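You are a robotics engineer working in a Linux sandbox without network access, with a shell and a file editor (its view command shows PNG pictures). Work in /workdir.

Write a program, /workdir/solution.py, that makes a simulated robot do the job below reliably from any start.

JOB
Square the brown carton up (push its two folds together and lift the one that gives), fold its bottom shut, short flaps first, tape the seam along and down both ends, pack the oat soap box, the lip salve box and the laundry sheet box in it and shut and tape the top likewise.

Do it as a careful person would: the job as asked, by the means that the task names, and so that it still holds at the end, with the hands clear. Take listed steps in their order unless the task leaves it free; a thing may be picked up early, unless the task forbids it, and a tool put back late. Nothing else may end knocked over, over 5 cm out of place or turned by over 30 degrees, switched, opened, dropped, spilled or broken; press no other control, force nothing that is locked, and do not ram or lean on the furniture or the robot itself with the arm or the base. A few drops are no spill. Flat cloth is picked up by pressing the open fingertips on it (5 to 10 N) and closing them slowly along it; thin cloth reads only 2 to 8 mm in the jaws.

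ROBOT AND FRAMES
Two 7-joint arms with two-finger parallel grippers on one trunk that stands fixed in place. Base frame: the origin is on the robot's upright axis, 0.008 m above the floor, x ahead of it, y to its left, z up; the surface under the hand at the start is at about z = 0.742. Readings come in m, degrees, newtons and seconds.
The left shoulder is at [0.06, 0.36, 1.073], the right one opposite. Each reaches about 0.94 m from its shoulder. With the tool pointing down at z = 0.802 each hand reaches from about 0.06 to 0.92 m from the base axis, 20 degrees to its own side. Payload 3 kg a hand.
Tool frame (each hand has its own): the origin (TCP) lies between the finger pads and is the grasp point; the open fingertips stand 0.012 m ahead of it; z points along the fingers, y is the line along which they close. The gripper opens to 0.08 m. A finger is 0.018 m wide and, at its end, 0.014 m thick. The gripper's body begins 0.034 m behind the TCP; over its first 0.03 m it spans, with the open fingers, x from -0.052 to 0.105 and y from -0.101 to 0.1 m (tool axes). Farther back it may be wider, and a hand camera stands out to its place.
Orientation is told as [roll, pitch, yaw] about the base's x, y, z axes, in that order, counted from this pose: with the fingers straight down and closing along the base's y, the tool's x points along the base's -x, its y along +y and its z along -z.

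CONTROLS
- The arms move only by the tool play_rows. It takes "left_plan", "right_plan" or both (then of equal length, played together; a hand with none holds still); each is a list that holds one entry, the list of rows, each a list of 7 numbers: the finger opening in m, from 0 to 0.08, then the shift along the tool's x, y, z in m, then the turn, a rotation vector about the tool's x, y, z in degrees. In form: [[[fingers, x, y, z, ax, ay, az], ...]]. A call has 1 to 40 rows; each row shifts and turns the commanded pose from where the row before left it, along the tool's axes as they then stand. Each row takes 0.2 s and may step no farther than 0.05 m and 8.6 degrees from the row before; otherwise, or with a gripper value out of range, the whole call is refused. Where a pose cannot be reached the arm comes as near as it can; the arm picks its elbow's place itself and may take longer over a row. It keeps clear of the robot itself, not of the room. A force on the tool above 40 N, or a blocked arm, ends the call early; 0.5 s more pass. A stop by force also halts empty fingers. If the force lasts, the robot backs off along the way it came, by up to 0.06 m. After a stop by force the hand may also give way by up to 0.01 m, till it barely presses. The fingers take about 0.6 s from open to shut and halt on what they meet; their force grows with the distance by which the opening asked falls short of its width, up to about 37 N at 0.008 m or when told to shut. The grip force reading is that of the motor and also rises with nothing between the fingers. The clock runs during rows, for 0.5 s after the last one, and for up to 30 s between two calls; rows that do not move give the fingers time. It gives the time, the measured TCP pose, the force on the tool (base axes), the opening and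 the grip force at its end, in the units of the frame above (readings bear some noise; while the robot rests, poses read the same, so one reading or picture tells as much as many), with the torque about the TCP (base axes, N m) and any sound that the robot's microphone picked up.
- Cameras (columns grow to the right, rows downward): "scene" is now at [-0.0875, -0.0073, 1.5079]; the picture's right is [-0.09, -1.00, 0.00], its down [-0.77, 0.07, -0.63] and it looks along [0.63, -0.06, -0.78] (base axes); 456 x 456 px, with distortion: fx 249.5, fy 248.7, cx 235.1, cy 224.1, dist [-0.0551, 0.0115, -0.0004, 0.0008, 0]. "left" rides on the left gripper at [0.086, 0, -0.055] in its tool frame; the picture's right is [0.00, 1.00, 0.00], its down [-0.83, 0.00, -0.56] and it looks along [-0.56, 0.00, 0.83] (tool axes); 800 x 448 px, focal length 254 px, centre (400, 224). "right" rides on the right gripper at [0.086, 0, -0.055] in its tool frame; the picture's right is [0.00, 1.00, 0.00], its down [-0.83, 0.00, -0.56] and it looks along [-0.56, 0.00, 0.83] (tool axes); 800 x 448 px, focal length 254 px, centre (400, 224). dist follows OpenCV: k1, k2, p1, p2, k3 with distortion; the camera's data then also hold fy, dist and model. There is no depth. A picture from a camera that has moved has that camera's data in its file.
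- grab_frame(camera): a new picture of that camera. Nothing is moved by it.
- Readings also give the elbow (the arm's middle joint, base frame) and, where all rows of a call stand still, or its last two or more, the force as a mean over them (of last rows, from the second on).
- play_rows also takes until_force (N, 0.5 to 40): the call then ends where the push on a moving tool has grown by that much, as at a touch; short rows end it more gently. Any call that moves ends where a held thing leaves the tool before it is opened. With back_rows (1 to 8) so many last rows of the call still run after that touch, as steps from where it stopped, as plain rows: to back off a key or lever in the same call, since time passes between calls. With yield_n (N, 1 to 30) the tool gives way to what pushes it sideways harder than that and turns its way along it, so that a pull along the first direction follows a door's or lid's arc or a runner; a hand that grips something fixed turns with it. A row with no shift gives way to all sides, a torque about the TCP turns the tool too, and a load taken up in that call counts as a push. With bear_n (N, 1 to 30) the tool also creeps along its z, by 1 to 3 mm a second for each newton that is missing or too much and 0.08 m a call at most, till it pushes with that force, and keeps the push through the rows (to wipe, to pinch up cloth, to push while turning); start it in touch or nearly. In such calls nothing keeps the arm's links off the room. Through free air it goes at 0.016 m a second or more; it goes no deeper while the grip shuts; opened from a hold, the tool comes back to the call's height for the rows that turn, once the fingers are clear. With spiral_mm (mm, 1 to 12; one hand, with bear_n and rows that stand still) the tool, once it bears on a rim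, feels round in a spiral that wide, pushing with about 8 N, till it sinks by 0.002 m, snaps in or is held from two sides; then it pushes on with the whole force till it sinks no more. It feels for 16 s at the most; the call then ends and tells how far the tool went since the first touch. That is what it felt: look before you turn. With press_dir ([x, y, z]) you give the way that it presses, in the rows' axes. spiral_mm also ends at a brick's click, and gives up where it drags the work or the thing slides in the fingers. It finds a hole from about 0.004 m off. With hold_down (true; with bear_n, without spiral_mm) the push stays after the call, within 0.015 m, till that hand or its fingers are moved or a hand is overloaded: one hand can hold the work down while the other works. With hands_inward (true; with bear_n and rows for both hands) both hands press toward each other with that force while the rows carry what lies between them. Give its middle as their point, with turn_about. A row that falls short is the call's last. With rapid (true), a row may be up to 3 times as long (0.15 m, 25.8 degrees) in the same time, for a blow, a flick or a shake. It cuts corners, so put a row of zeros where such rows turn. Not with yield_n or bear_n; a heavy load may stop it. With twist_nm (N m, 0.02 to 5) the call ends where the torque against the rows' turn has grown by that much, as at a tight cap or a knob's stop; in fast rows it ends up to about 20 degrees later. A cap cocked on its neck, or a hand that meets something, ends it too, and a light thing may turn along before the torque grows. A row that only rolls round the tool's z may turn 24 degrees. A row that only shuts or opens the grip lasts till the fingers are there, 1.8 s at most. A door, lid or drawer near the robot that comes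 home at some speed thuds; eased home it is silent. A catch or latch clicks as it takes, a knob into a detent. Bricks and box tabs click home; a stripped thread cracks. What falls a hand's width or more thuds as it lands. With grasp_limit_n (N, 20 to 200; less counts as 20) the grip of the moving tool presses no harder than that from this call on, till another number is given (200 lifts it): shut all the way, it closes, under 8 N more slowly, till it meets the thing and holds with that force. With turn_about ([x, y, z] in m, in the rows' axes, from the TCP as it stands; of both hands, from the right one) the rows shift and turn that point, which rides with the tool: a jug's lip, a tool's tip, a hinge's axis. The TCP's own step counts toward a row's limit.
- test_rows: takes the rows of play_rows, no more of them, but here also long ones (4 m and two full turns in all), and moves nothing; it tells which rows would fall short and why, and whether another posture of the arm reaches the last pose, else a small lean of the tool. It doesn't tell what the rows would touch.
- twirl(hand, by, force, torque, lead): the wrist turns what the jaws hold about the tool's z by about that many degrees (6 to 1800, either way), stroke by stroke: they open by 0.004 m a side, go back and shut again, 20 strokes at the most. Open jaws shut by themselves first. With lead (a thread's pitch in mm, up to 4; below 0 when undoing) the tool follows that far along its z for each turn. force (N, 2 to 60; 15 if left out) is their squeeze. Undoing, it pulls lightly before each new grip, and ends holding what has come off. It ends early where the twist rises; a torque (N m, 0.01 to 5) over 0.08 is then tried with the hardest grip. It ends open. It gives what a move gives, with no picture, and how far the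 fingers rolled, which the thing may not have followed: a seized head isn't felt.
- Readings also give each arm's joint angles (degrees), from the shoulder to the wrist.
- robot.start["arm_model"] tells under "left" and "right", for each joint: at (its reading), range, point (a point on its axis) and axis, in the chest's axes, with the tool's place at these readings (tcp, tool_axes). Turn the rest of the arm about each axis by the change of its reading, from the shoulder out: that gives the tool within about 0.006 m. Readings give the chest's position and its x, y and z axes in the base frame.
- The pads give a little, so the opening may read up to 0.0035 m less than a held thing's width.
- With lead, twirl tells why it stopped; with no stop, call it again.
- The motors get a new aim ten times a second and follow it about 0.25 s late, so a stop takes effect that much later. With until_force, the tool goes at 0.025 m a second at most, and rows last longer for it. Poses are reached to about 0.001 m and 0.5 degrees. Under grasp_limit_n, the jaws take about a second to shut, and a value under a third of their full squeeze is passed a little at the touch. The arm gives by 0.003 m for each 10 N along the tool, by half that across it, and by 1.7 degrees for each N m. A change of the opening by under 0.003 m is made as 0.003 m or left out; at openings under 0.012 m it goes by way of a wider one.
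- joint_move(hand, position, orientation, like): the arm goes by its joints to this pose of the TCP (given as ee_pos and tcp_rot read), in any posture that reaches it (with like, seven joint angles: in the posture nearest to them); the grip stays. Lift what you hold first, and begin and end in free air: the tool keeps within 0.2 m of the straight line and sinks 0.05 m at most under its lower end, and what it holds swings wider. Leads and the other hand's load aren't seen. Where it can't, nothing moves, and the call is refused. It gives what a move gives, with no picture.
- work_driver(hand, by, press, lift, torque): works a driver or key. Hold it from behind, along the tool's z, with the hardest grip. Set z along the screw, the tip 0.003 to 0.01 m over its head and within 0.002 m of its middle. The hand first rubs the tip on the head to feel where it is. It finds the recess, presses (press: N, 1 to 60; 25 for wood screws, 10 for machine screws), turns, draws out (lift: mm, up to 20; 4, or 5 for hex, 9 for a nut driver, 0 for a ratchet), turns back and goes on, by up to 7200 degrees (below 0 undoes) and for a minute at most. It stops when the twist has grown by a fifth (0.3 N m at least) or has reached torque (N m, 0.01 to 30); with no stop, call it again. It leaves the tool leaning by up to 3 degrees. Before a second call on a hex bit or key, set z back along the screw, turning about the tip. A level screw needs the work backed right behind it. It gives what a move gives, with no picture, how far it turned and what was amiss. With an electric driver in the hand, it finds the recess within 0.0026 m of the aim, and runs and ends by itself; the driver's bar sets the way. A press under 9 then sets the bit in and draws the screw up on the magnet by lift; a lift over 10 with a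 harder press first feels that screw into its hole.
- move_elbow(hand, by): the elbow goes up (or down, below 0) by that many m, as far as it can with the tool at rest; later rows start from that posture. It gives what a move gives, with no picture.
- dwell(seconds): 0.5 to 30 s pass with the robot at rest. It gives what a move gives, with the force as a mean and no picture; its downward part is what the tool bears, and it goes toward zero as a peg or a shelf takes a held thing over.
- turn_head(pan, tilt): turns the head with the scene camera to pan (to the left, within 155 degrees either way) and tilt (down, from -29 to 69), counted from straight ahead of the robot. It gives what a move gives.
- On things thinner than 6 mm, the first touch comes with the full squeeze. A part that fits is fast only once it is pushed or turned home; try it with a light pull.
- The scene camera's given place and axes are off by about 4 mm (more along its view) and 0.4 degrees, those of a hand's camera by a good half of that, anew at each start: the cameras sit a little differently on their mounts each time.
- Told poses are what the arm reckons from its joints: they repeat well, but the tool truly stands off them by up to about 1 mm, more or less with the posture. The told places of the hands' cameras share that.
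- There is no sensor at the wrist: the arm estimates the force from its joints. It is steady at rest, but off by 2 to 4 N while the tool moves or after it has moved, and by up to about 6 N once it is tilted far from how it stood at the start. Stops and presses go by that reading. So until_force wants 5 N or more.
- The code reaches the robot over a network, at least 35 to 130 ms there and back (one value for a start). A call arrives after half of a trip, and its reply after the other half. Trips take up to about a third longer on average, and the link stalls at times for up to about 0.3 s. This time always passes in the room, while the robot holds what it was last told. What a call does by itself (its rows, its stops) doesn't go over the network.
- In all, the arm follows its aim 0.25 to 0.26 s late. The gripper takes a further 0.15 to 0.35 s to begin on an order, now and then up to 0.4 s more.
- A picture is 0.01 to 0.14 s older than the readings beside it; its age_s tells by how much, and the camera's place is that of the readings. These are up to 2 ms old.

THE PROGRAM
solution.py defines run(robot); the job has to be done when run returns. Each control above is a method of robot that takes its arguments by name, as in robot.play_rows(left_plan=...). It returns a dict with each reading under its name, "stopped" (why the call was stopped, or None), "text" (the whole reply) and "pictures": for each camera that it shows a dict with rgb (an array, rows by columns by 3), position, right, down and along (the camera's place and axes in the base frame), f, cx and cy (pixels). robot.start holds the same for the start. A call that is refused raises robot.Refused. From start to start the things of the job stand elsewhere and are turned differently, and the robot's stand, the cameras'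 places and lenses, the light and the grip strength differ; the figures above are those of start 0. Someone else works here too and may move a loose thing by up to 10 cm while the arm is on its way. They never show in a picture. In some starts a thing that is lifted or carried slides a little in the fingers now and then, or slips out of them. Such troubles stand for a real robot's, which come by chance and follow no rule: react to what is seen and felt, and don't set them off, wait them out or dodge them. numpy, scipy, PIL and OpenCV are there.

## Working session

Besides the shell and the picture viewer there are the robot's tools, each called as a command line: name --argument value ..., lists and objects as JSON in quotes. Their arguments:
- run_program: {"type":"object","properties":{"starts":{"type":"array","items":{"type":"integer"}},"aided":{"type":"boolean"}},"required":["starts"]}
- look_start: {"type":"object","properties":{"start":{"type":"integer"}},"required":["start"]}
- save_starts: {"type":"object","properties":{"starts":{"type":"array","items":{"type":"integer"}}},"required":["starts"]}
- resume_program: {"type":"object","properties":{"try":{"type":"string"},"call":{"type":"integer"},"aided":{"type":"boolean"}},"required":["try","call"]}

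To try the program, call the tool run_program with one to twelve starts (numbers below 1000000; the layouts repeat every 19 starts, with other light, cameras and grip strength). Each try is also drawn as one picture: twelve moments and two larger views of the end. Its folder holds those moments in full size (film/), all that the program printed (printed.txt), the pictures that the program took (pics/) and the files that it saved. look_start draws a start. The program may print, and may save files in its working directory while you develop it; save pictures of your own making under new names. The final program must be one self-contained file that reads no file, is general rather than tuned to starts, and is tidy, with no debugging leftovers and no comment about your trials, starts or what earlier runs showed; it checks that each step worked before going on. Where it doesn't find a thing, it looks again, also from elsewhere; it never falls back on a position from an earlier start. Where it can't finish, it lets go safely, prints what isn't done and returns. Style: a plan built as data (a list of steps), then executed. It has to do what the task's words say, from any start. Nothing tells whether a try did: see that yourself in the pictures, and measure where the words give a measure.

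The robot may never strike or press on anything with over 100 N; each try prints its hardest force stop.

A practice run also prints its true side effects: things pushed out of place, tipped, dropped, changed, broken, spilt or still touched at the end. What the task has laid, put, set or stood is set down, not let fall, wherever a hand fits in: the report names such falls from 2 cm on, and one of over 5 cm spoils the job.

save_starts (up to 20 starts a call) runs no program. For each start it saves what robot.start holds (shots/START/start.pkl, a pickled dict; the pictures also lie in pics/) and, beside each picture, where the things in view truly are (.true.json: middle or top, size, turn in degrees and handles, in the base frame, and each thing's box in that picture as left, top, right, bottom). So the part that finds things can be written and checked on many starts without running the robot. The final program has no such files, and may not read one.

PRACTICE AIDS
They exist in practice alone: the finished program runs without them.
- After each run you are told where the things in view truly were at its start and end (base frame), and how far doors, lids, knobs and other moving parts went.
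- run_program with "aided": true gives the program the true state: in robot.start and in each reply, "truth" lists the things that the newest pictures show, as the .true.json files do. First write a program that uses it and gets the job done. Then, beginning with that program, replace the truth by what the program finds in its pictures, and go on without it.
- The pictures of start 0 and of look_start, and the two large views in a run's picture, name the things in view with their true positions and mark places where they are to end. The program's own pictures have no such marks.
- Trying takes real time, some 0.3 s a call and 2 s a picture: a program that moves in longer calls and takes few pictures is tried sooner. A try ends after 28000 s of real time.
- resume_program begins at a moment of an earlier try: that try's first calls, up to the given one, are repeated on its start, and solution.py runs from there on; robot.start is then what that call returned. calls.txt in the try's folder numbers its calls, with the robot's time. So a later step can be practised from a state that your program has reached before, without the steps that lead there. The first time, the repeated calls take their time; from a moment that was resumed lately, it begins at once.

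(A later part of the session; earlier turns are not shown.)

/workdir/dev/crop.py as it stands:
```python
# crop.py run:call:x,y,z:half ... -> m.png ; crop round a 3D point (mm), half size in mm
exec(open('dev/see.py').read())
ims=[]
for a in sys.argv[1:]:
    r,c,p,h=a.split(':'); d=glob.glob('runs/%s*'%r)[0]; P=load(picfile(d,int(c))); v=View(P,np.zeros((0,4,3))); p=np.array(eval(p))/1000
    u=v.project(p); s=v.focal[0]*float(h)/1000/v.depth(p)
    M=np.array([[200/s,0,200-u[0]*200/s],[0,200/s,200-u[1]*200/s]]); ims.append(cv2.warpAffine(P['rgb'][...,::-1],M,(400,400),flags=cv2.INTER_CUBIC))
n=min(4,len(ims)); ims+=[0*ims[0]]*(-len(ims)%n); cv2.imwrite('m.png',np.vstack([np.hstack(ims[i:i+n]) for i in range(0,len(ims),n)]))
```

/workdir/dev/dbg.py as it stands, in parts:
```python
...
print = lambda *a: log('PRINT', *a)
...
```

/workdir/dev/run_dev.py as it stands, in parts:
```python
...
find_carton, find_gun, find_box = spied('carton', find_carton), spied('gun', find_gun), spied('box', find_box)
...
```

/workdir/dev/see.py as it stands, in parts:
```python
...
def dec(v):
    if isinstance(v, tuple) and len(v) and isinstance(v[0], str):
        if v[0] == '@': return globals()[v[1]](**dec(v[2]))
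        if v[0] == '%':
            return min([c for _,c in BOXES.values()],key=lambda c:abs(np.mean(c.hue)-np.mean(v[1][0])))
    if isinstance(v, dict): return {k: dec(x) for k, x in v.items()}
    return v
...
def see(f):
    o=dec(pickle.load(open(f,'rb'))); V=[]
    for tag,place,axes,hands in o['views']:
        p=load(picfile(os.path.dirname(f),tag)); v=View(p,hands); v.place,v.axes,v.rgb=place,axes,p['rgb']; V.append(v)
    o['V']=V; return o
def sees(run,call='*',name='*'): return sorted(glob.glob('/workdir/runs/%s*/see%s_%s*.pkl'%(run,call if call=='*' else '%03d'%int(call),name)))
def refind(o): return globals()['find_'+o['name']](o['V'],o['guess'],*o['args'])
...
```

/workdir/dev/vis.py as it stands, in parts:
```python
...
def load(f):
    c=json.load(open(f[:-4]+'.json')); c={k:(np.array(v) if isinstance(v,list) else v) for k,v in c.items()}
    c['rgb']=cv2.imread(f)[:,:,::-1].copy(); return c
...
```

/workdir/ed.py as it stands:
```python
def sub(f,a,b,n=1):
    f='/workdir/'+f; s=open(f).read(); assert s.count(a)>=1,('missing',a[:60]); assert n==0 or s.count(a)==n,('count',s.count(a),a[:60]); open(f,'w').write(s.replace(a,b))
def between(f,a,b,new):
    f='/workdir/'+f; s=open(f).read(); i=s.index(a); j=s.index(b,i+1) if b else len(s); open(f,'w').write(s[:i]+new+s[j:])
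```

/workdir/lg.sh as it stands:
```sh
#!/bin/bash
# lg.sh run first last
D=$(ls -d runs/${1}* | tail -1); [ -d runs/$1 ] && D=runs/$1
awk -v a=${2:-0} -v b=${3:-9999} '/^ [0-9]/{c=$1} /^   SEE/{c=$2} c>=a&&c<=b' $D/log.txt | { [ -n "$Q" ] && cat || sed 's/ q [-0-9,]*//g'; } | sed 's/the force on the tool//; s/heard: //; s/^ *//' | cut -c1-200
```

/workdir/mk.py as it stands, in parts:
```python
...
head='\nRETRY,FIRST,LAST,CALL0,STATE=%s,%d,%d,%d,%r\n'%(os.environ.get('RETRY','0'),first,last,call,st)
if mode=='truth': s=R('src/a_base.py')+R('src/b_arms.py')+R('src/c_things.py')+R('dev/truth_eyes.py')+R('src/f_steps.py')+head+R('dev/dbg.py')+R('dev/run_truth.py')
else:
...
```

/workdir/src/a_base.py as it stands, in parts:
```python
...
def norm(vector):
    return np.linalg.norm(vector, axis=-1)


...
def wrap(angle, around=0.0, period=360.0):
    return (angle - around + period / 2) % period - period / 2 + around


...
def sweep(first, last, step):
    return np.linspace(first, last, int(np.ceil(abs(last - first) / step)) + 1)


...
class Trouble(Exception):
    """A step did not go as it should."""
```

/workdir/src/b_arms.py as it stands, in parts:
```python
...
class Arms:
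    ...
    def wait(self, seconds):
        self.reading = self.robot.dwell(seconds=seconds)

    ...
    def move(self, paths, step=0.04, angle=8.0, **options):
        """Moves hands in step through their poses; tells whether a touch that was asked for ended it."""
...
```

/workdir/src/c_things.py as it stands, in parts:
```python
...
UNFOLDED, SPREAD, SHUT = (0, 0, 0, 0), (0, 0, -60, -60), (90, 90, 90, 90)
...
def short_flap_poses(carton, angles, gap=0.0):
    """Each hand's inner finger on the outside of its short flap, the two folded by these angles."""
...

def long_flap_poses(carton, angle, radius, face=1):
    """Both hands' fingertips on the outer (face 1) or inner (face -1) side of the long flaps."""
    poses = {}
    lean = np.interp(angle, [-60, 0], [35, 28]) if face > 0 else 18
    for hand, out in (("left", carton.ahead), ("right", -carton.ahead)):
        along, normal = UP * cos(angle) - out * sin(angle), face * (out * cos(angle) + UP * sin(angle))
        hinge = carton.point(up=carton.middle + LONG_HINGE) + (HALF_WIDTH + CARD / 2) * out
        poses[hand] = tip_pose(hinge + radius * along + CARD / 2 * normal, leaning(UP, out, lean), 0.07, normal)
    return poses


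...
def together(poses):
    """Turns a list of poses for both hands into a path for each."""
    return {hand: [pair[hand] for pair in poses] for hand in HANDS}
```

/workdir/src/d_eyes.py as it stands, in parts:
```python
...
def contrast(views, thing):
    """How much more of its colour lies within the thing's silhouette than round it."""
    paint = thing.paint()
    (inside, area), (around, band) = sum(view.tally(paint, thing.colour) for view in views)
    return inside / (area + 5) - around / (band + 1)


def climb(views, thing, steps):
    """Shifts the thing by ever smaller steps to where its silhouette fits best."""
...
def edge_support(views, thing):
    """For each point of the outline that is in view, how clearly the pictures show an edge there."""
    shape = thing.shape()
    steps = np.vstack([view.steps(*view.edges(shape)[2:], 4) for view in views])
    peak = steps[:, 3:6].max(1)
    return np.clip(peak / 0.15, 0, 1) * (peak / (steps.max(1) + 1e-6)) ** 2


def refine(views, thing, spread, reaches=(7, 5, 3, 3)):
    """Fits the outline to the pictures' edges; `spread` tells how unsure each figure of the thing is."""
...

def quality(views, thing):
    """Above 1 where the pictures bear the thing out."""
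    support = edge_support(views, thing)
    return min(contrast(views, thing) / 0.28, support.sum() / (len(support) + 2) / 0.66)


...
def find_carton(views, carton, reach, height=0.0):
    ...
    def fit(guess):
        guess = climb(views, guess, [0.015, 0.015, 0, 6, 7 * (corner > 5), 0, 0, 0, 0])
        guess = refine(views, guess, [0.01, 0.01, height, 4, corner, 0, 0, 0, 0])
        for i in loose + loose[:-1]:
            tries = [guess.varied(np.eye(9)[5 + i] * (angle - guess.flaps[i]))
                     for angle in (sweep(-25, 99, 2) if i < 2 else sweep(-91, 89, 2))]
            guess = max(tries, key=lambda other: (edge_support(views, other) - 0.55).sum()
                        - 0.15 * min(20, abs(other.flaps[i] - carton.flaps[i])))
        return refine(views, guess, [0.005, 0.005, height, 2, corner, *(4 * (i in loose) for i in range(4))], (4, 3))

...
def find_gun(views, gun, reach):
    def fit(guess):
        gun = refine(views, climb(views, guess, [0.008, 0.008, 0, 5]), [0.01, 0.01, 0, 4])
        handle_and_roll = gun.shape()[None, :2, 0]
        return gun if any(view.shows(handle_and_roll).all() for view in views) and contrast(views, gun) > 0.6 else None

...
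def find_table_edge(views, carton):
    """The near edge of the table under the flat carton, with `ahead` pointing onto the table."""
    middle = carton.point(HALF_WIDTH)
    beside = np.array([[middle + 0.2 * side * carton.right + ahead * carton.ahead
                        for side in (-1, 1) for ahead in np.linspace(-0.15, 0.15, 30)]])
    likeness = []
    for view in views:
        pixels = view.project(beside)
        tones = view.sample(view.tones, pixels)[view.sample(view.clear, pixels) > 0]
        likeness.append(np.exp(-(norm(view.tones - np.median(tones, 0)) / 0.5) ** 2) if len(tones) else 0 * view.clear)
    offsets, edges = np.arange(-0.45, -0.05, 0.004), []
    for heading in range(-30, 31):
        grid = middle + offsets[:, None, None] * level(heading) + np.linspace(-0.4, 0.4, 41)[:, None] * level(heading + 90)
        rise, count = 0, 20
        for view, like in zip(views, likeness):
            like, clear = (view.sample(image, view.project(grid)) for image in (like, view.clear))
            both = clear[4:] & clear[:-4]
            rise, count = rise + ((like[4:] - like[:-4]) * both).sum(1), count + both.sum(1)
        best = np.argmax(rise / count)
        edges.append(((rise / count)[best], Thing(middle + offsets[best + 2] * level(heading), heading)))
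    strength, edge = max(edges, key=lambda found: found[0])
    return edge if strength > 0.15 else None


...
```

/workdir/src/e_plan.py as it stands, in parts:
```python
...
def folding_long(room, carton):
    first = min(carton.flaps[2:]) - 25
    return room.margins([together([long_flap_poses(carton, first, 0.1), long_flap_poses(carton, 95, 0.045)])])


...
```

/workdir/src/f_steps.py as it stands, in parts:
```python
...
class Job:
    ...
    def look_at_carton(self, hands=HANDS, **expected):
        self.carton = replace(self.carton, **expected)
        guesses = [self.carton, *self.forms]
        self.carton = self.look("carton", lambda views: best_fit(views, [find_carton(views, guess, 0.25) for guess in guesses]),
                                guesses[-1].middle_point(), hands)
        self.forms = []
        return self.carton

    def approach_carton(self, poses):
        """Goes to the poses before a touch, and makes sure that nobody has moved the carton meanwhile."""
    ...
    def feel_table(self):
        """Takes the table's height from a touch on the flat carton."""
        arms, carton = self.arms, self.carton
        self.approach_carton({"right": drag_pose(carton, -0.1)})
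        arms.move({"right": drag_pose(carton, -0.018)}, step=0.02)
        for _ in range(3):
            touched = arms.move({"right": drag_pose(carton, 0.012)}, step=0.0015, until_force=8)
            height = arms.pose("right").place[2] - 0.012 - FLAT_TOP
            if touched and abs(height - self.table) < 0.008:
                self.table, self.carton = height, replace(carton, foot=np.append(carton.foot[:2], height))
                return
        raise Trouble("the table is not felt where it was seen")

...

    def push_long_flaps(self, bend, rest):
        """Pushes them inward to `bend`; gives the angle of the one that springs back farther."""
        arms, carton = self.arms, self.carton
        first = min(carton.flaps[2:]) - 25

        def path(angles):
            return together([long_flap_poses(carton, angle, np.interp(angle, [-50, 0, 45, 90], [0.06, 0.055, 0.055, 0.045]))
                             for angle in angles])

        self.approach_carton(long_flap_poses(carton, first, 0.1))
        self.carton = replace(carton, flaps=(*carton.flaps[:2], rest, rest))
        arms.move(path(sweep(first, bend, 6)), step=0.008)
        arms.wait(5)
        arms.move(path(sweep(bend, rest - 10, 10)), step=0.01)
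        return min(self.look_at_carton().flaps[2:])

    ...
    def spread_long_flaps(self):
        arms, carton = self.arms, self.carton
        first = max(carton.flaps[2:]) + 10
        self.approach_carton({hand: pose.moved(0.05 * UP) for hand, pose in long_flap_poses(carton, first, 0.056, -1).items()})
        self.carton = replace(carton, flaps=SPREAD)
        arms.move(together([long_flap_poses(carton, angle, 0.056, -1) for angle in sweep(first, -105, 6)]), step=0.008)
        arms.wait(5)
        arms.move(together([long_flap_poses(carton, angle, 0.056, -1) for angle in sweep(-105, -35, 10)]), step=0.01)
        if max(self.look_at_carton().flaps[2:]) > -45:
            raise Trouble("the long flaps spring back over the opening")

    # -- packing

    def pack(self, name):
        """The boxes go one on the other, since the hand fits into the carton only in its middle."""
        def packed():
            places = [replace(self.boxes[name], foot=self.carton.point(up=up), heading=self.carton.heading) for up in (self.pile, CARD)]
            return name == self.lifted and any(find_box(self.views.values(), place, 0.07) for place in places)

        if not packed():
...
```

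```bash
cd /workdir && cat > dev/e38.py <<'E'
import pickle,glob,json
for d in ['049_start51']:
    for f in sorted(glob.glob('runs/%s/state*.pkl'%d))[-1:]:
        T=pickle.load(open(f,'rb'))['T']
        for n,t in T.items():
            if 'gun' in n or 'tape' in n: print(n,t)
E
python3 dev/e38.py; ls runs/049_start51/pics | tail -30; ls runs/049_start51/film
```

```text
red tape gun {'name': 'red tape gun', 'centre': [0.639, -0.671, 0.78], 'size': [0.307, 0.125, 0.058], 'yaw': -14.0, 'tilt': 0, 'foot_top_z': [0.751, 0.809], 'handles': [[0.544, -0.665, 0.78]], '_call': 46}
233_left.json
233_left.png
234_right.json
234_right.png
242_left.json
242_left.png
243_right.json
243_right.png
249_left.json
249_left.png
250_right.json
250_right.png
252_left.json
252_left.png
253_right.json
253_right.png
256_right.json
256_right.png
260_right.json
260_right.png
262_right.json
262_right.png
265_right.json
265_right.png
266_scene.json
266_scene.png
267_left.json
267_left.png
268_right.json
268_right.png
00_0s.png
01_25s.png
02_47s.png
03_76s.png
04_102s.png
05_138s.png
06_163s.png
07_215s.png
08_268s.png
09_324s.png
10_379s.png
11_441s.png
```

```bash
cd /workdir && grep "gun" runs/049_start51/log.txt | cut -c1-150 | head -12; FULL=1 OMP_NUM_THREADS=1 python3 dev/see.py 049_start51:157:gun 049_start51:160:gun 049_start51:162:gun 049_start51:165:gun 049_start51:128:gun 049_start51:189:gun
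```

```text
STEP 2 find the table's edge, the tape gun and the boxes call 12 t16
   SEE 12 gun r0.5 true (598,-679,751) -14.0 err 4,-1,1/-0.4 q0.80,0.96
   SEE 128 gun r0.16 true (598,-679,751) -14.0 err 2,1,1/0.4 q0.91,0.96
TROUBLE 8 #131 tape take_gun shift stopped in row 5 (right hand): the held thing left the tool; the commanded pose is now the measured one
   SEE 157 gun r0.16 true (563,-715,751) 6.0 err NONE 
   SEE 160 gun r0.45 true (563,-715,751) 6.0 err NONE 
   SEE 162 gun r0.45 true (563,-715,751) 6.0 err NONE 
   SEE 165 gun r0.45 true (563,-715,751) 6.0 err NONE 
TROUBLE 8 #165 tape take_gun hover look the tape gun is not to be seen
PRINT Could not tape the bottom's seam along and down both ends: the tape gun is not to be seen
   SEE 189 gun r0.16 true (563,-715,751) 6.0 err NONE 
   SEE 192 gun r0.45 true (563,-715,751) 6.0 err NONE 
```

View /workdir/m.png

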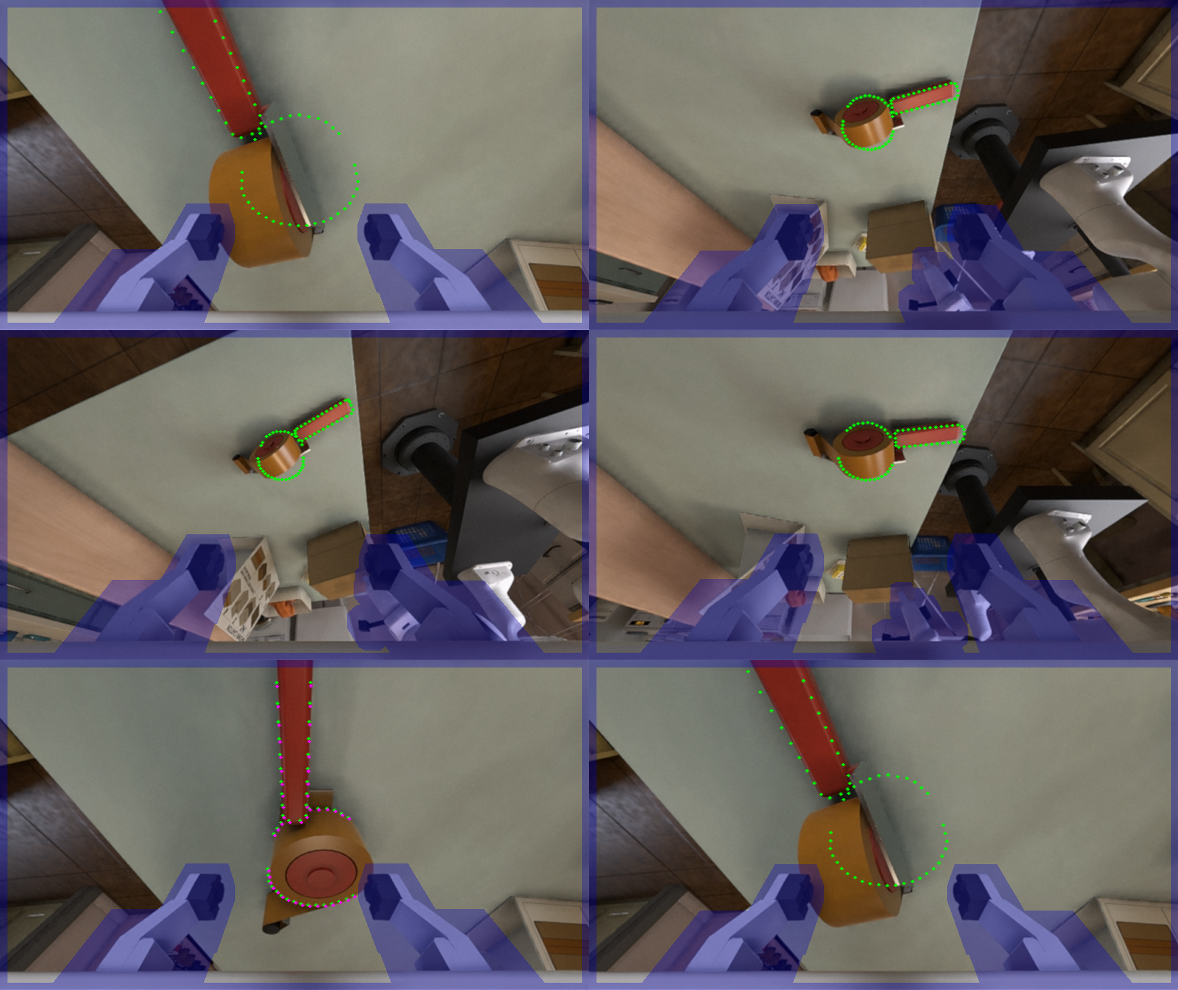

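```bash
cd /workdir && cat > dev/e39.py <<'E'
exec(open('dev/see.py').read())
for r in ('046','048','049'):
  for f in sees(r,'*','carton'):
    o=dec(pickle.load(open(f,'rb')))
    if o['true'] is None or o['guess'].flaps!=SHUT or not o['args'] or o['args'][0] not in (0.25,0.05): continue
    o=see(f); V=o['V']; t=o['true']; g=o['guess']
    def e(c): return 'NONE' if c is None else '%4.0f %4.0f %4.1f'%(1000*(c.foot-t.foot)@t.right,1000*(c.foot-t.foot)@t.ahead,c.heading-t.heading)
    if o['args'][0]==0.25: print(f[14:32],len(V),'look: both',e(o['found']),'| right',e(find_carton(V[-1:],g,0.25)))
    else:
        s=refine(V,g,[0.005,0.005,0,2,2,0,0,0,0]); print(f[14:32],'HOLD guess',e(g),'| found',e(o['found']),'| refine',e(s),'sup %.2f con %.2f'%(edge_support(V,s).mean(),contrast(V,s)))
E
OMP_NUM_THREADS=1 python3 dev/e39.py | sort -k2,2 | cut -c1-130
```

```text
049_start54/see127 1 look: both   -1   -1  0.0 | right   -1   -1  0.0
046_start44/see217 2 look: both    3   -0  0.0 | right    3    1 -0.3
046_start44/see413 2 look: both    2    0  0.1 | right    2    1 -0.1
046_start45/see149 2 look: both    0    0 -0.0 | right   -2    1  0.0
046_start45/see217 2 look: both   -0   -0  0.0 | right   -1    1 -0.1
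046_start45/see229 2 look: both    1   -0 -0.2 | right   -0    1  0.2
046_start46/see179 2 look: both    1   -1 -0.1 | right    1   -1 -0.1
046_start46/see191 2 look: both    2   -1 -0.3 | right    3   -1 -0.2
046_start47/see194 2 look: both   -0   -1 -0.6 | right    1    1 -0.2
046_start48/see188 2 look: both   -1    0 -0.1 | right   -1    0  0.7
046_start48/see264 2 look: both   -1    0 -0.2 | right   -2    1  0.5
046_start48/see276 2 look: both   -2    1 -0.1 | right   -2    1  0.3
046_start48/see480 2 look: both   -1    1 -0.3 | right   -2    1 -0.2
046_start49/see181 2 look: both    0    0  0.1 | right    0    1  0.2
046_start49/see193 2 look: both   -0   -0 -0.2 | right   -0    0 -0.0
046_start49/see385 2 look: both    0    0 -0.2 | right    0    0 -0.2
049_start51/see145 2 look: both    1    1 -0.6 | right    1    3 -0.4
049_start51/see177 2 look: both    1    1 -0.3 | right    1    3 -0.4
049_start51/see209 2 look: both    1    2 -0.4 | right    0    3 -0.1
049_start53/see172 2 look: both   -3    1 -1.7 | right   -2    4  0.4
049_start53/see223 2 look: both   -2    2 -1.5 | right    6    4 -0.1
049_start53/see274 2 look: both   -3    2 -0.8 | right   -2    5  0.3
049_start54/see180 2 look: both   -1   -2 -0.0 | right   -1   -1  0.0
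049_start55/see189 2 look: both   -0   -1 -0.3 | right    0    1  0.1
049_start55/see200 2 look: both   -0   -1 -0.2 | right   -0    1  0.3
049_start55/see396 2 look: both   -0   -1 -0.0 | right   -1    0 -0.3
049_start66/see193 2 look: both   -2   -1 -0.1 | right   -2    0  0.2
046_start44/see143 HOLD guess    2    1  0.2 | found    3   -1  0.2 | refine    3   -1  0.2 sup 0.92 con 0.53
046_start44/see359 HOLD guess    2    0 -0.0 | found    2   -1 -0.4 | refine    2   -1 -0.4 sup 0.94 con 0.54
046_start45/see124 HOLD guess   -1   -1 -0.1 | found    0    0  0.8 | refine    0    0  0.5 sup 0.98 con 0.79
046_start45/see157 HOLD guess   -0    0 -0.1 | found    1    1  0.6 | refine    1    0  0.4 sup 0.98 con 0.79
046_start46/see124 HOLD guess    2   -1  0.2 | found    0   -1 -0.6 | refine    1   -1 -0.3 sup 0.73 con 0.77
046_start47/see138 HOLD guess   -0   -1  0.0 | found    1   -1  0.3 | refine    1   -1  0.2 sup 0.98 con 0.69
046_start48/see123 HOLD guess   -2    1  0.2 | found   -3   -1  0.6 | refine   -3   -1  0.4 sup 0.89 con 0.71
046_start48/see207 HOLD guess   -2    3 -0.0 | found   -4   -0  0.6 | refine   -3   -0  0.5 sup 0.87 con 0.77
046_start48/see416 HOLD guess   -1    1 -0.4 | found   -1    1  1.2 | refine   -1    1  1.0 sup 0.89 con 0.75
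046_start49/see126 HOLD guess   -0    1 -0.5 | found    1    0 -0.1 | refine    1    0 -0.2 sup 0.95 con 0.76
046_start49/see333 HOLD guess   -0    0 -0.5 | found   -1   -1 -0.4 | refine   -1   -1 -0.4 sup 0.94 con 0.87
049_start51/see125 HOLD guess    1    1 -0.2 | found    2   -1  0.0 | refine    2   -1  0.0 sup 0.94 con 0.72
049_start51/see154 HOLD guess    1    1 -0.3 | found    2   -0  0.0 | refine    2   -0 -0.0 sup 0.95 con 0.69
049_start51/see186 HOLD guess    1    1 -0.2 | found    2    0  0.3 | refine    2    0  0.3 sup 0.94 con 0.70
049_start51/see218 HOLD guess    1    1 -0.2 | found    2   -0  0.3 | refine    2   -0  0.2 sup 0.93 con 0.65
049_start53/see130 HOLD guess   -1    1 -0.1 | found  -23    1  0.2 | refine    1    1  0.3 sup 0.99 con 0.57
049_start53/see181 HOLD guess   -3    0  0.1 | found  -32    1 -0.2 | refine    1    1  0.5 sup 0.96 con 0.59
049_start53/see232 HOLD guess   -2    1  0.2 | found  -22    1  0.2 | refine    1    1  0.5 sup 0.92 con 0.55
049_start53/see283 HOLD guess   -2    2  0.1 | found    1    2  1.1 | refine    1    2  0.8 sup 0.91 con 0.56
049_start54/see125 HOLD guess   -1   -2  0.1 | found NONE | refine   -2    0  0.8 sup 0.96 con 0.77
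049_start55/see136 HOLD guess   -1   -1 -0.1 | found   -0    0  0.4 | refine   -0    0  0.4 sup 0.99 con 0.90
049_start55/see345 HOLD guess   -0   -1 -0.2 | found   -1    0 -0.1 | refine   -1    0 -0.1 sup 0.97 con 0.91
049_start66/see141 HOLD guess   -1   -1 -0.2 | found    0    0  1.0 | refine    0    0  0.8 sup 0.96 con 0.56
```

```bash
cd /workdir && cp -r src src_049 && python3 - <<'E'
from ed import *
sub('src/d_eyes.py','''        guess = climb(views, guess, [0.015, 0.015, 0, 6, 7 * (corner > 5), 0, 0, 0, 0])
        guess = refine(views, guess, [0.01, 0.01, height, 4, corner, 0, 0, 0, 0])
''','''        starts = guess, climb(views, guess, [0.015, 0.015, 0, 6, 7 * (corner > 5), 0, 0, 0, 0])
        guess = max((refine(views, start, [0.01, 0.01, height, 4, corner, 0, 0, 0, 0]) for start in starts),
                    key=partial(likeness, views))
''')
sub('src/d_eyes.py','''def quality(views, thing):''','''def likeness(views, thing):
    """Colour and outline taken together, from 0 to 2."""
    support = edge_support(views, thing)
    return contrast(views, thing) + support.sum() / (len(support) + 2)


def quality(views, thing):''')
sub('src/d_eyes.py','''    likeness = []
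''','''    alike = []
''')
sub('src/d_eyes.py','''        likeness.append(''','''        alike.append(''')
sub('src/d_eyes.py','''zip(views, likeness)''','''zip(views, alike)''')
sub('src/d_eyes.py','contrast(views, gun) > 0.6','likeness(views, gun) > 1.35')
E
cat > dev/e40.py <<'E'
# regression of finders on logged views: e40.py part  (RUNS, NAME env)
exec(open('dev/see.py').read())
F=[f for r in os.environ.get('RUNS','046 049').split() for f in sees(r,'*',os.environ.get('NAME','carton'))]
n=0;t0=time.time()
for f in F[int(sys.argv[1])::2]:
    o=dec(pickle.load(open(f,'rb')))
    if o['true'] is None or not o['args'] or not o['args'][0]: continue
    o=see(f); t=o['true']; r=refind(o); n+=1
    def e(c): return None if c is None else np.array([1000*norm((c.foot-t.foot)[:2]),abs(wrap(c.heading-t.heading,0,180))*3]+([abs(c.corner-t.corner),np.abs(np.subtract(c.flaps,t.flaps)).max()*0.7] if o['name']=='carton' else []))
    a,b=e(o['found']),e(r); bad=lambda x:x is None or x.max()>5
    if bad(a)!=bad(b) or (bad(a) and (a is not None or b is not None)): print(f[14:-4],'old',a if a is None else a.round(),'new',b if b is None else b.round(),flush=True)
print(n,'%.1f s each'%((time.time()-t0)/n))
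E
export OMP_NUM_THREADS=1; (python3 dev/e40.py 0 > /tmp/a0 & python3 dev/e40.py 1 > /tmp/a1; wait); cat /tmp/a0 /tmp/a1 | sort
```

```text
046_start44/see217_carton33 old [ 3.  0.  0. 33.] new [ 3.  0.  0. 33.]
046_start45/see149_carton29 old [ 0.  0.  0. 26.] new [ 0.  0.  0. 26.]
046_start45/see217_carton37 old [ 1.  0.  0. 34.] new [ 1.  0.  0. 34.]
046_start46/see179_carton29 old [ 0.  0.  1. 31.] new [ 0.  0.  1. 31.]
046_start47/see194_carton32 old [ 1.  1.  1. 33.] new [ 1.  1.  1. 34.]
046_start48/see005_carton0 old [5. 3. 0. 0.] new [5. 3. 0. 0.]
046_start48/see188_carton31 old [ 2.  0.  1. 17.] new [ 2.  0.  1. 17.]
046_start48/see199_carton32 old [ 2.  0.  1. 16.] new [ 2.  0.  1. 16.]
046_start48/see264_carton37 old [ 2.  1.  1. 17.] new [ 2.  1.  1. 17.]
046_start48/see480_carton65 old [ 1.  0.  0. 24.] new [ 1.  0.  0. 24.]
046_start49/see181_carton30 old [ 1.  1.  1. 32.] new [ 1.  1.  1. 32.]
049_start51/see145_carton29 old [ 2.  2.  1. 26.] new [ 2.  2.  1. 26.]
049_start51/see177_carton37 old [ 2.  1.  1. 26.] new [ 2.  1.  1. 26.]
049_start51/see209_carton45 old [ 2.  1.  1. 26.] new [ 2.  1.  1. 26.]
049_start53/see130_carton28 old [23.  1.  2.  1.] new [1. 1. 0. 1.]
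049_start53/see172_carton39 old [ 3.  5.  1. 26.] new [ 3.  5.  1. 26.]
049_start53/see181_carton42 old [32.  1.  3.  1.] new [2. 2. 1. 1.]
049_start53/see223_carton53 old [ 3.  5.  1. 26.] new [ 3.  5.  1. 26.]
049_start53/see232_carton56 old [22.  1.  1.  1.] new [2. 2. 0. 1.]
049_start53/see274_carton67 old [ 3.  2.  1. 26.] new [ 3.  2.  1. 26.]
049_start54/see125_carton27 old None new [2. 3. 1. 1.]
049_start54/see180_carton31 old [ 2.  0.  0. 34.] new [ 2.  0.  0. 34.]
049_start54/see231_carton40 old [ 1.  0.  0. 10.] new [1. 0. 0. 3.]
049_start54/see397_carton66 old [ 3.  1.  0. 55.] new [ 3.  1.  0. 55.]
049_start54/see418_carton68 old [ 2.  2.  0. 66.] new [ 2.  2.  0. 66.]
049_start55/see189_carton31 old [ 0.  1.  1. 33.] new [ 0.  1.  1. 33.]
049_start55/see396_carton61 old [2. 0. 0. 5.] new [2. 0. 0. 5.]
049_start66/see193_carton34 old [ 2.  0.  0. 32.] new [ 2.  0.  0. 32.]
049_start66/see377_carton64 old [ 2.  2.  1. 60.] new [ 2.  2.  1. 60.]
049_start66/see419_carton68 old [ 1.  1.  0. 58.] new [ 1.  1.  0. 58.]
132 0.7 s each
176 0.7 s each
```

```bash
cd /workdir && grep -h "SEE 397\|SEE 418" runs/049_start54/log.txt; grep -h "SEE 377\|SEE 419" runs/049_start66/log.txt; OMP_NUM_THREADS=1 python3 dev/see.py 049_start54:397 049_start66:377
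```

```text
   SEE 397 carton r0.25 true (623,-284,754) 70.1 upr c91.8 f1,1,6,6 err 1,-2,1/-0.3 c0 f-2,79,2,1 q0.61,0.78
   SEE 418 carton r0.25 true (650,-294,754) 71.7 upr c91.8 f2,1,6,6 err 1,-2,1/-0.6 c-0 f94,1,3,1 q0.61,0.83
   SEE 377 carton r0.25 true (614,-215,751) 67.5 upr c92.3 f1,1,6,6 err 2,-2,0/-0.6 c-1 f84,85,2,1 q0.57,0.80
   SEE 419 carton r0.25 true (637,-227,751) 67.0 upr c92.1 f1,1,6,6 err 1,-1,0/-0.4 c-0 f-2,83,1,1 q0.61,0.82
```

View /workdir/m.png

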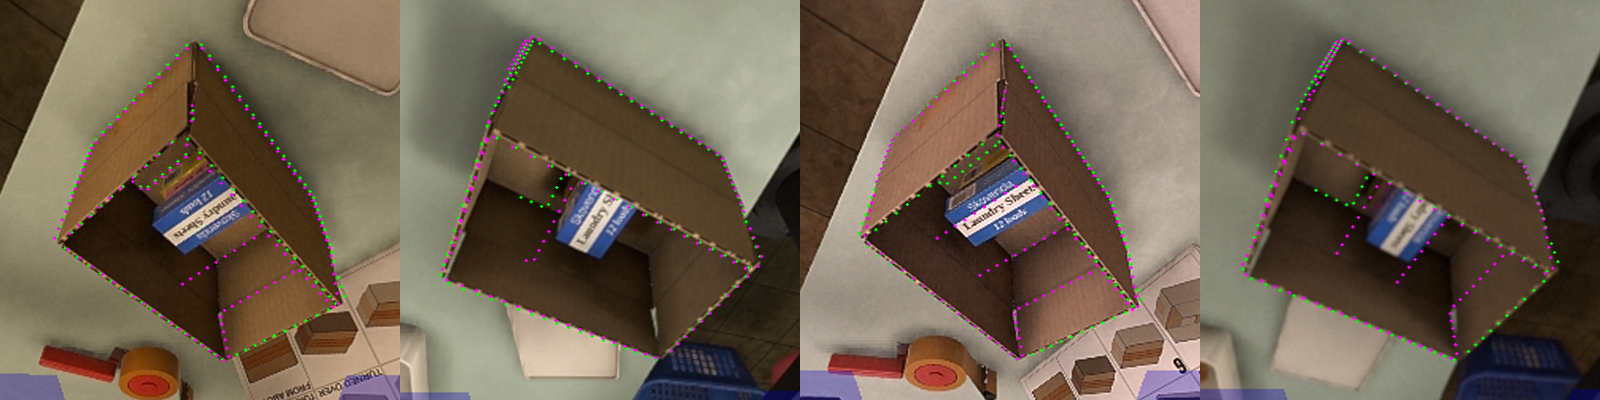

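```bash
cd /workdir && cat > dev/e41.py <<'E'
exec(open('dev/see.py').read())
for a in ('049_start54:397','049_start54:418','049_start66:377','049_start66:419'):
    o=see(sees(*a.split(':'))[0]); V=o['V']
    for fl in ((88,88),(0,0),(1,1)):
        c=find_carton(V,replace(o['guess'],flaps=(*fl,*o['guess'].flaps[2:])),0.25); s=edge_support(V,c)
        print(a,fl,np.round(c.flaps),'%.1f'%(contrast(V,c)*(s-0.55).sum()),len(s),'%.2f'%s.mean())
# and the other way round: truly folded
for f in sees('049_start55')+sees('046_start44')+sees('046_start49'):
    o=dec(pickle.load(open(f,'rb')))
    if o['name']=='carton' and o['guess'].flaps[:2]==(88,88) and o['args'][0]==0.25:
        o=see(f); V=o['V']
        for fl in ((88,88),(0,0)):
            c=find_carton(V,replace(o['guess'],flaps=(*fl,*o['guess'].flaps[2:])),0.25)
            if c: s=edge_support(V,c); print(f[14:32],fl,np.round(c.flaps),'%.1f'%(contrast(V,c)*(s-0.55).sum()),len(s),'%.2f'%s.mean())
E
OMP_NUM_THREADS=1 python3 dev/e41.py
```

```text
049_start54:397 (88, 88) [-1. 80.  8.  7.] 38.5 271 0.78
049_start54:397 (0, 0) [0. 0. 7. 8.] 36.5 246 0.78
049_start54:397 (1, 1) [0. 2. 7. 8.] 42.2 244 0.82
049_start54:418 (88, 88) [96.  3.  9.  7.] 43.1 250 0.83
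049_start54:418 (0, 0) [0. 0. 8. 7.] 41.2 245 0.81
049_start54:418 (1, 1) [0. 2. 8. 7.] 47.4 242 0.85
049_start66:377 (88, 88) [85. 86.  7.  6.] 39.0 276 0.80
049_start66:377 (0, 0) [0. 0. 8. 6.] 50.3 243 0.88
049_start66:377 (1, 1) [-0.  1.  8.  7.] 51.4 241 0.89
049_start66:419 (88, 88) [-1. 84.  7.  6.] 45.5 280 0.82
049_start66:419 (0, 0) [0. 0. 7. 7.] 50.4 244 0.88
049_start66:419 (1, 1) [0. 1. 7. 7.] 51.3 244 0.88
049_start55/see101 (88, 88) [85. 88.  0.  0.] 55.7 306 0.84
049_start55/see101 (0, 0) [0. 0. 0. 0.] 26.1 269 0.73
049_start55/see311 (88, 88) [ 86.  87. -58. -59.] 65.2 289 0.90
049_start55/see311 (0, 0) [  0.   0. -58. -59.] 23.3 305 0.67
046_start44/see109 (88, 88) [86. 88.  0.  0.] 49.3 299 0.89
046_start44/see109 (0, 0) [0. 0. 0. 0.] 17.8 264 0.72
046_start44/see324 (88, 88) [ 86.  88. -61. -57.] 43.2 303 0.92
046_start49/see092 (88, 88) [87. 89.  0.  0.] 67.7 320 0.86
046_start49/see092 (0, 0) [0. 0. 0. 0.] 28.8 283 0.72
046_start49/see299 (88, 88) [ 86.  87. -60. -59.] 65.5 281 0.89
```

```bash
cd /workdir && python3 - <<'E'
from ed import *
sub('src/f_steps.py','''        for _ in range(3):
            carton = self.carton
            first = np.interp(carton.flaps[:2], [-30, 0, 15, 90], [-30, 0, 0, 70])
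            self.approach_carton(short_flap_poses(carton, first, 0.02))
            self.carton = replace(carton, flaps=(88, 88, *carton.flaps[2:]), corner=90)
''','''        if max(self.carton.flaps[2:]) > 3:
            self.bend_long_flaps(-48, -12)
        for _ in range(3):
            carton = self.carton
            first = np.interp(carton.flaps[:2], [-30, 0, 15, 90], [-30, 0, 0, 70])
            self.approach_carton(short_flap_poses(carton, first, 0.02))
            self.carton, *self.forms = (replace(carton, flaps=(rest, rest, *carton.flaps[2:]), corner=90) for rest in (5, 88))
''')
between('src/f_steps.py','    def push_long_flaps','    # -- packing','''    def bend_long_flaps(self, bend, rest):
        """Pushes them, inward or outward, to `bend`, from where they should spring back to `rest`; gives where they do."""
        arms, carton, face = self.arms, self.carton, np.sign(bend - rest)
        first = min(carton.flaps[2:]) - 25 if face > 0 else max(carton.flaps[2:]) + 10
        self.approach_carton(long_flap_poses(carton, first, face, 0.045))
        self.carton = replace(carton, flaps=(*carton.flaps[:2], rest, rest))
        arms.move(together([long_flap_poses(carton, angle, face) for angle in sweep(first, bend, 6)]), step=0.008)
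        arms.wait(5)
        arms.move(together([long_flap_poses(carton, angle, face) for angle in sweep(bend, rest - 15 * face, 10)]), step=0.01)
        return self.look_at_carton().flaps[2:]

    def fold_long_flaps(self):
        if min(self.bend_long_flaps(98, 48)) < 30:
            raise Trouble("the long flaps spring open")

    def raise_long_flaps(self):
        if min(self.bend_long_flaps(26, -8)) < -20:
            raise Trouble("the long flaps do not stay up")

    def spread_long_flaps(self):
        if max(self.bend_long_flaps(-105, SPREAD[2])) > -45:
            raise Trouble("the long flaps spring back over the opening")

''')
between('src/c_things.py','def long_flap_poses','    for hand, out in (("left", carton.ahead)','''def long_flap_poses(carton, angle, face=1, beyond=0.0):
    """Both hands' fingertips on the outer (face 1) or inner (face -1) side of the long flaps."""
    poses = {}
    lean = np.interp(angle, [-60, 0], [35, 28]) if face > 0 else 18
    radius = beyond + (np.interp(angle, [-50, 0, 45, 90], [0.06, 0.055, 0.055, 0.045]) if face > 0 else 0.056)
''')
sub('src/e_plan.py','long_flap_poses(carton, first, 0.1), long_flap_poses(carton, 95, 0.045)','long_flap_poses(carton, first, 1, 0.045), long_flap_poses(carton, 95)')
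sub('src/e_plan.py','long_flap_poses(carton, angle, 0.056, -1)','long_flap_poses(carton, angle, -1)')
E
grep -n "long_flap_poses\|push_long" src/*.py; sed -n '/^def long_flap_poses/,/^def slide/p' src/c_things.py
python3 dev/crop.py 049_start51:12:650,-670,780:190 049_start51:160:620,-710,790:190 049_start51:162:620,-710,790:190 049_start51:165:620,-710,790:190
```

```text
src/c_things.py:226:def long_flap_poses(carton, angle, face=1, beyond=0.0):
src/e_plan.py:70:    return room.margins([together([long_flap_poses(carton, first, 1, 0.045), long_flap_poses(carton, 95)])])
src/e_plan.py:114:    yield from room.margins([together([long_flap_poses(carton, angle, -1) for angle in (10, -105)])])
src/f_steps.py:303:        self.approach_carton(long_flap_poses(carton, first, face, 0.045))
src/f_steps.py:305:        arms.move(together([long_flap_poses(carton, angle, face) for angle in sweep(first, bend, 6)]), step=0.008)
src/f_steps.py:307:        arms.move(together([long_flap_poses(carton, angle, face) for angle in sweep(bend, rest - 15 * face, 10)]), step=0.01)
def long_flap_poses(carton, angle, face=1, beyond=0.0):
    """Both hands' fingertips on the outer (face 1) or inner (face -1) side of the long flaps."""
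    poses = {}
    lean = np.interp(angle, [-60, 0], [35, 28]) if face > 0 else 18
    radius = beyond + (np.interp(angle, [-50, 0, 45, 90], [0.06, 0.055, 0.055, 0.045]) if face > 0 else 0.056)
    for hand, out in (("left", carton.ahead), ("right", -carton.ahead)):
        along, normal = UP * cos(angle) - out * sin(angle), face * (out * cos(angle) + UP * sin(angle))
        hinge = carton.point(up=carton.middle + LONG_HINGE) + (HALF_WIDTH + CARD / 2) * out
        poses[hand] = tip_pose(hinge + radius * along + CARD / 2 * normal, leaning(UP, out, lean), 0.07, normal)
    return poses


def slide_poses(carton, press):Traceback (most recent call last):
  File "/workdir/dev/crop.py", line 5, in <module>
    r,c,p,h=a.split(':'); d=glob.glob('runs/%s*'%r)[0]; P=load(picfile(d,int(c))); v=View(P,np.zeros((0,4,3))); p=np.array(eval(p))/1000
                                                               ~~~~~~~^^^^^^^^^^
  File "<string>", line 17, in picfile
KeyError: 12
```

View /workdir/m.png

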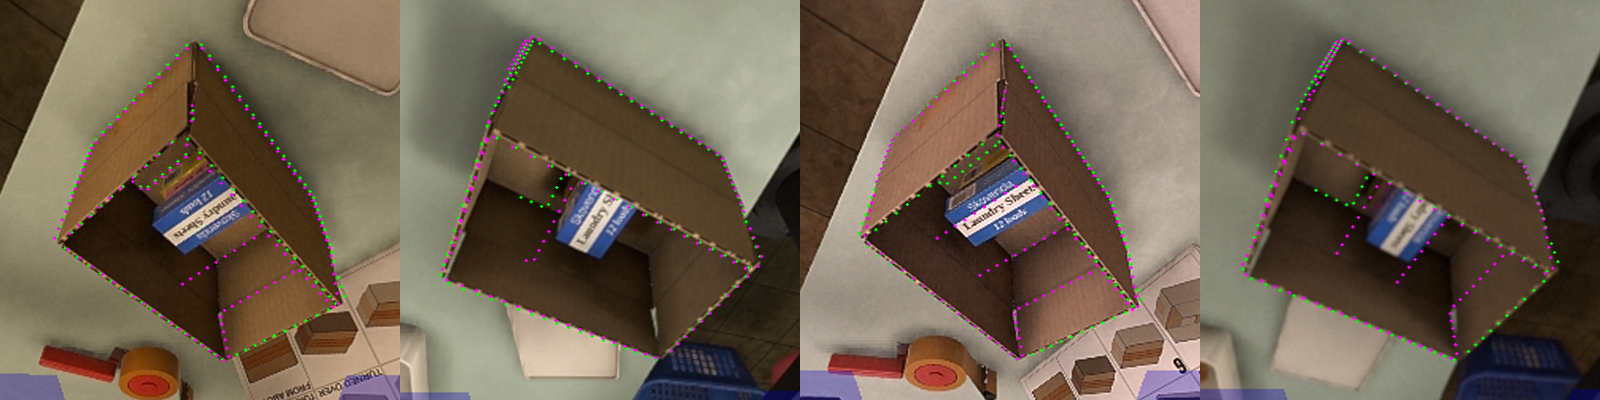

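```bash
cd /workdir && python3 dev/crop.py 049_start53:136:810,-560,780:190 049_start51:160:620,-710,790:190 049_start51:162:620,-710,790:190 049_start51:165:620,-710,790:190; grep "SEE 136" runs/049_start53/log.txt; grep -c . runs/049_start55/calls.txt; ./lg.sh 049_start55 136 146
```

```text
   SEE 136 gun r0.45 true (810,-579,758) -7.0 err 2,1,0/0.3 q0.78,0.93
398
SEE 136 carton r0.05 true (586,-245,748) 100.0 inv c88.0 f90,90,89,90 err -0,0,1/0.4 c-1 f0,0,1,0 q0.90,0.98
137 t279 | l 511,-261,942 F -1,-1,12 w68.9 | r 611,-634,1079 F -1,-0,0 w80.1
138 t281 | l 511,-261,942 F -2,0,13 w68.9 | r 611,-634,878 F 0,1,1 w80.1
SEE 139 gun r0.16 true (611,-634,748) 17.0 err 0,-0,1/-0.0 q0.91,0.96
140 t284 | l 511,-261,942 F -1,0,12 w69.1 | r 611,-634,778 F 0,1,0 w60.1
141 t285 | l 511,-261,942 F -2,0,13 w69.1 | r 611,-634,778 F 0,2,1 w22.0
142 t287 | l 511,-261,942 F -1,0,12 w69.1 | r 610,-634,878 F -0,2,-3 w22.0
143 t293 | l 511,-261,942 F -0,-1,12 w69.1 | r 728,-219,1060 F -1,1,-5 w22.0
144 t294 | l 511,-261,942 F -1,-0,12 w69.1 | r 718,-220,1060 F 1,1,-5 w22.0
145 t295 | l 511,-261,942 F -2,0,12 w69.1 | r 706,-222,1061 F 4,2,-4 w22.0 rip
146 t296 | l 511,-261,942 F -2,-0,12 w69.1 | r 706,-223,1081 F 6,2,-5 w22.0 rip
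```

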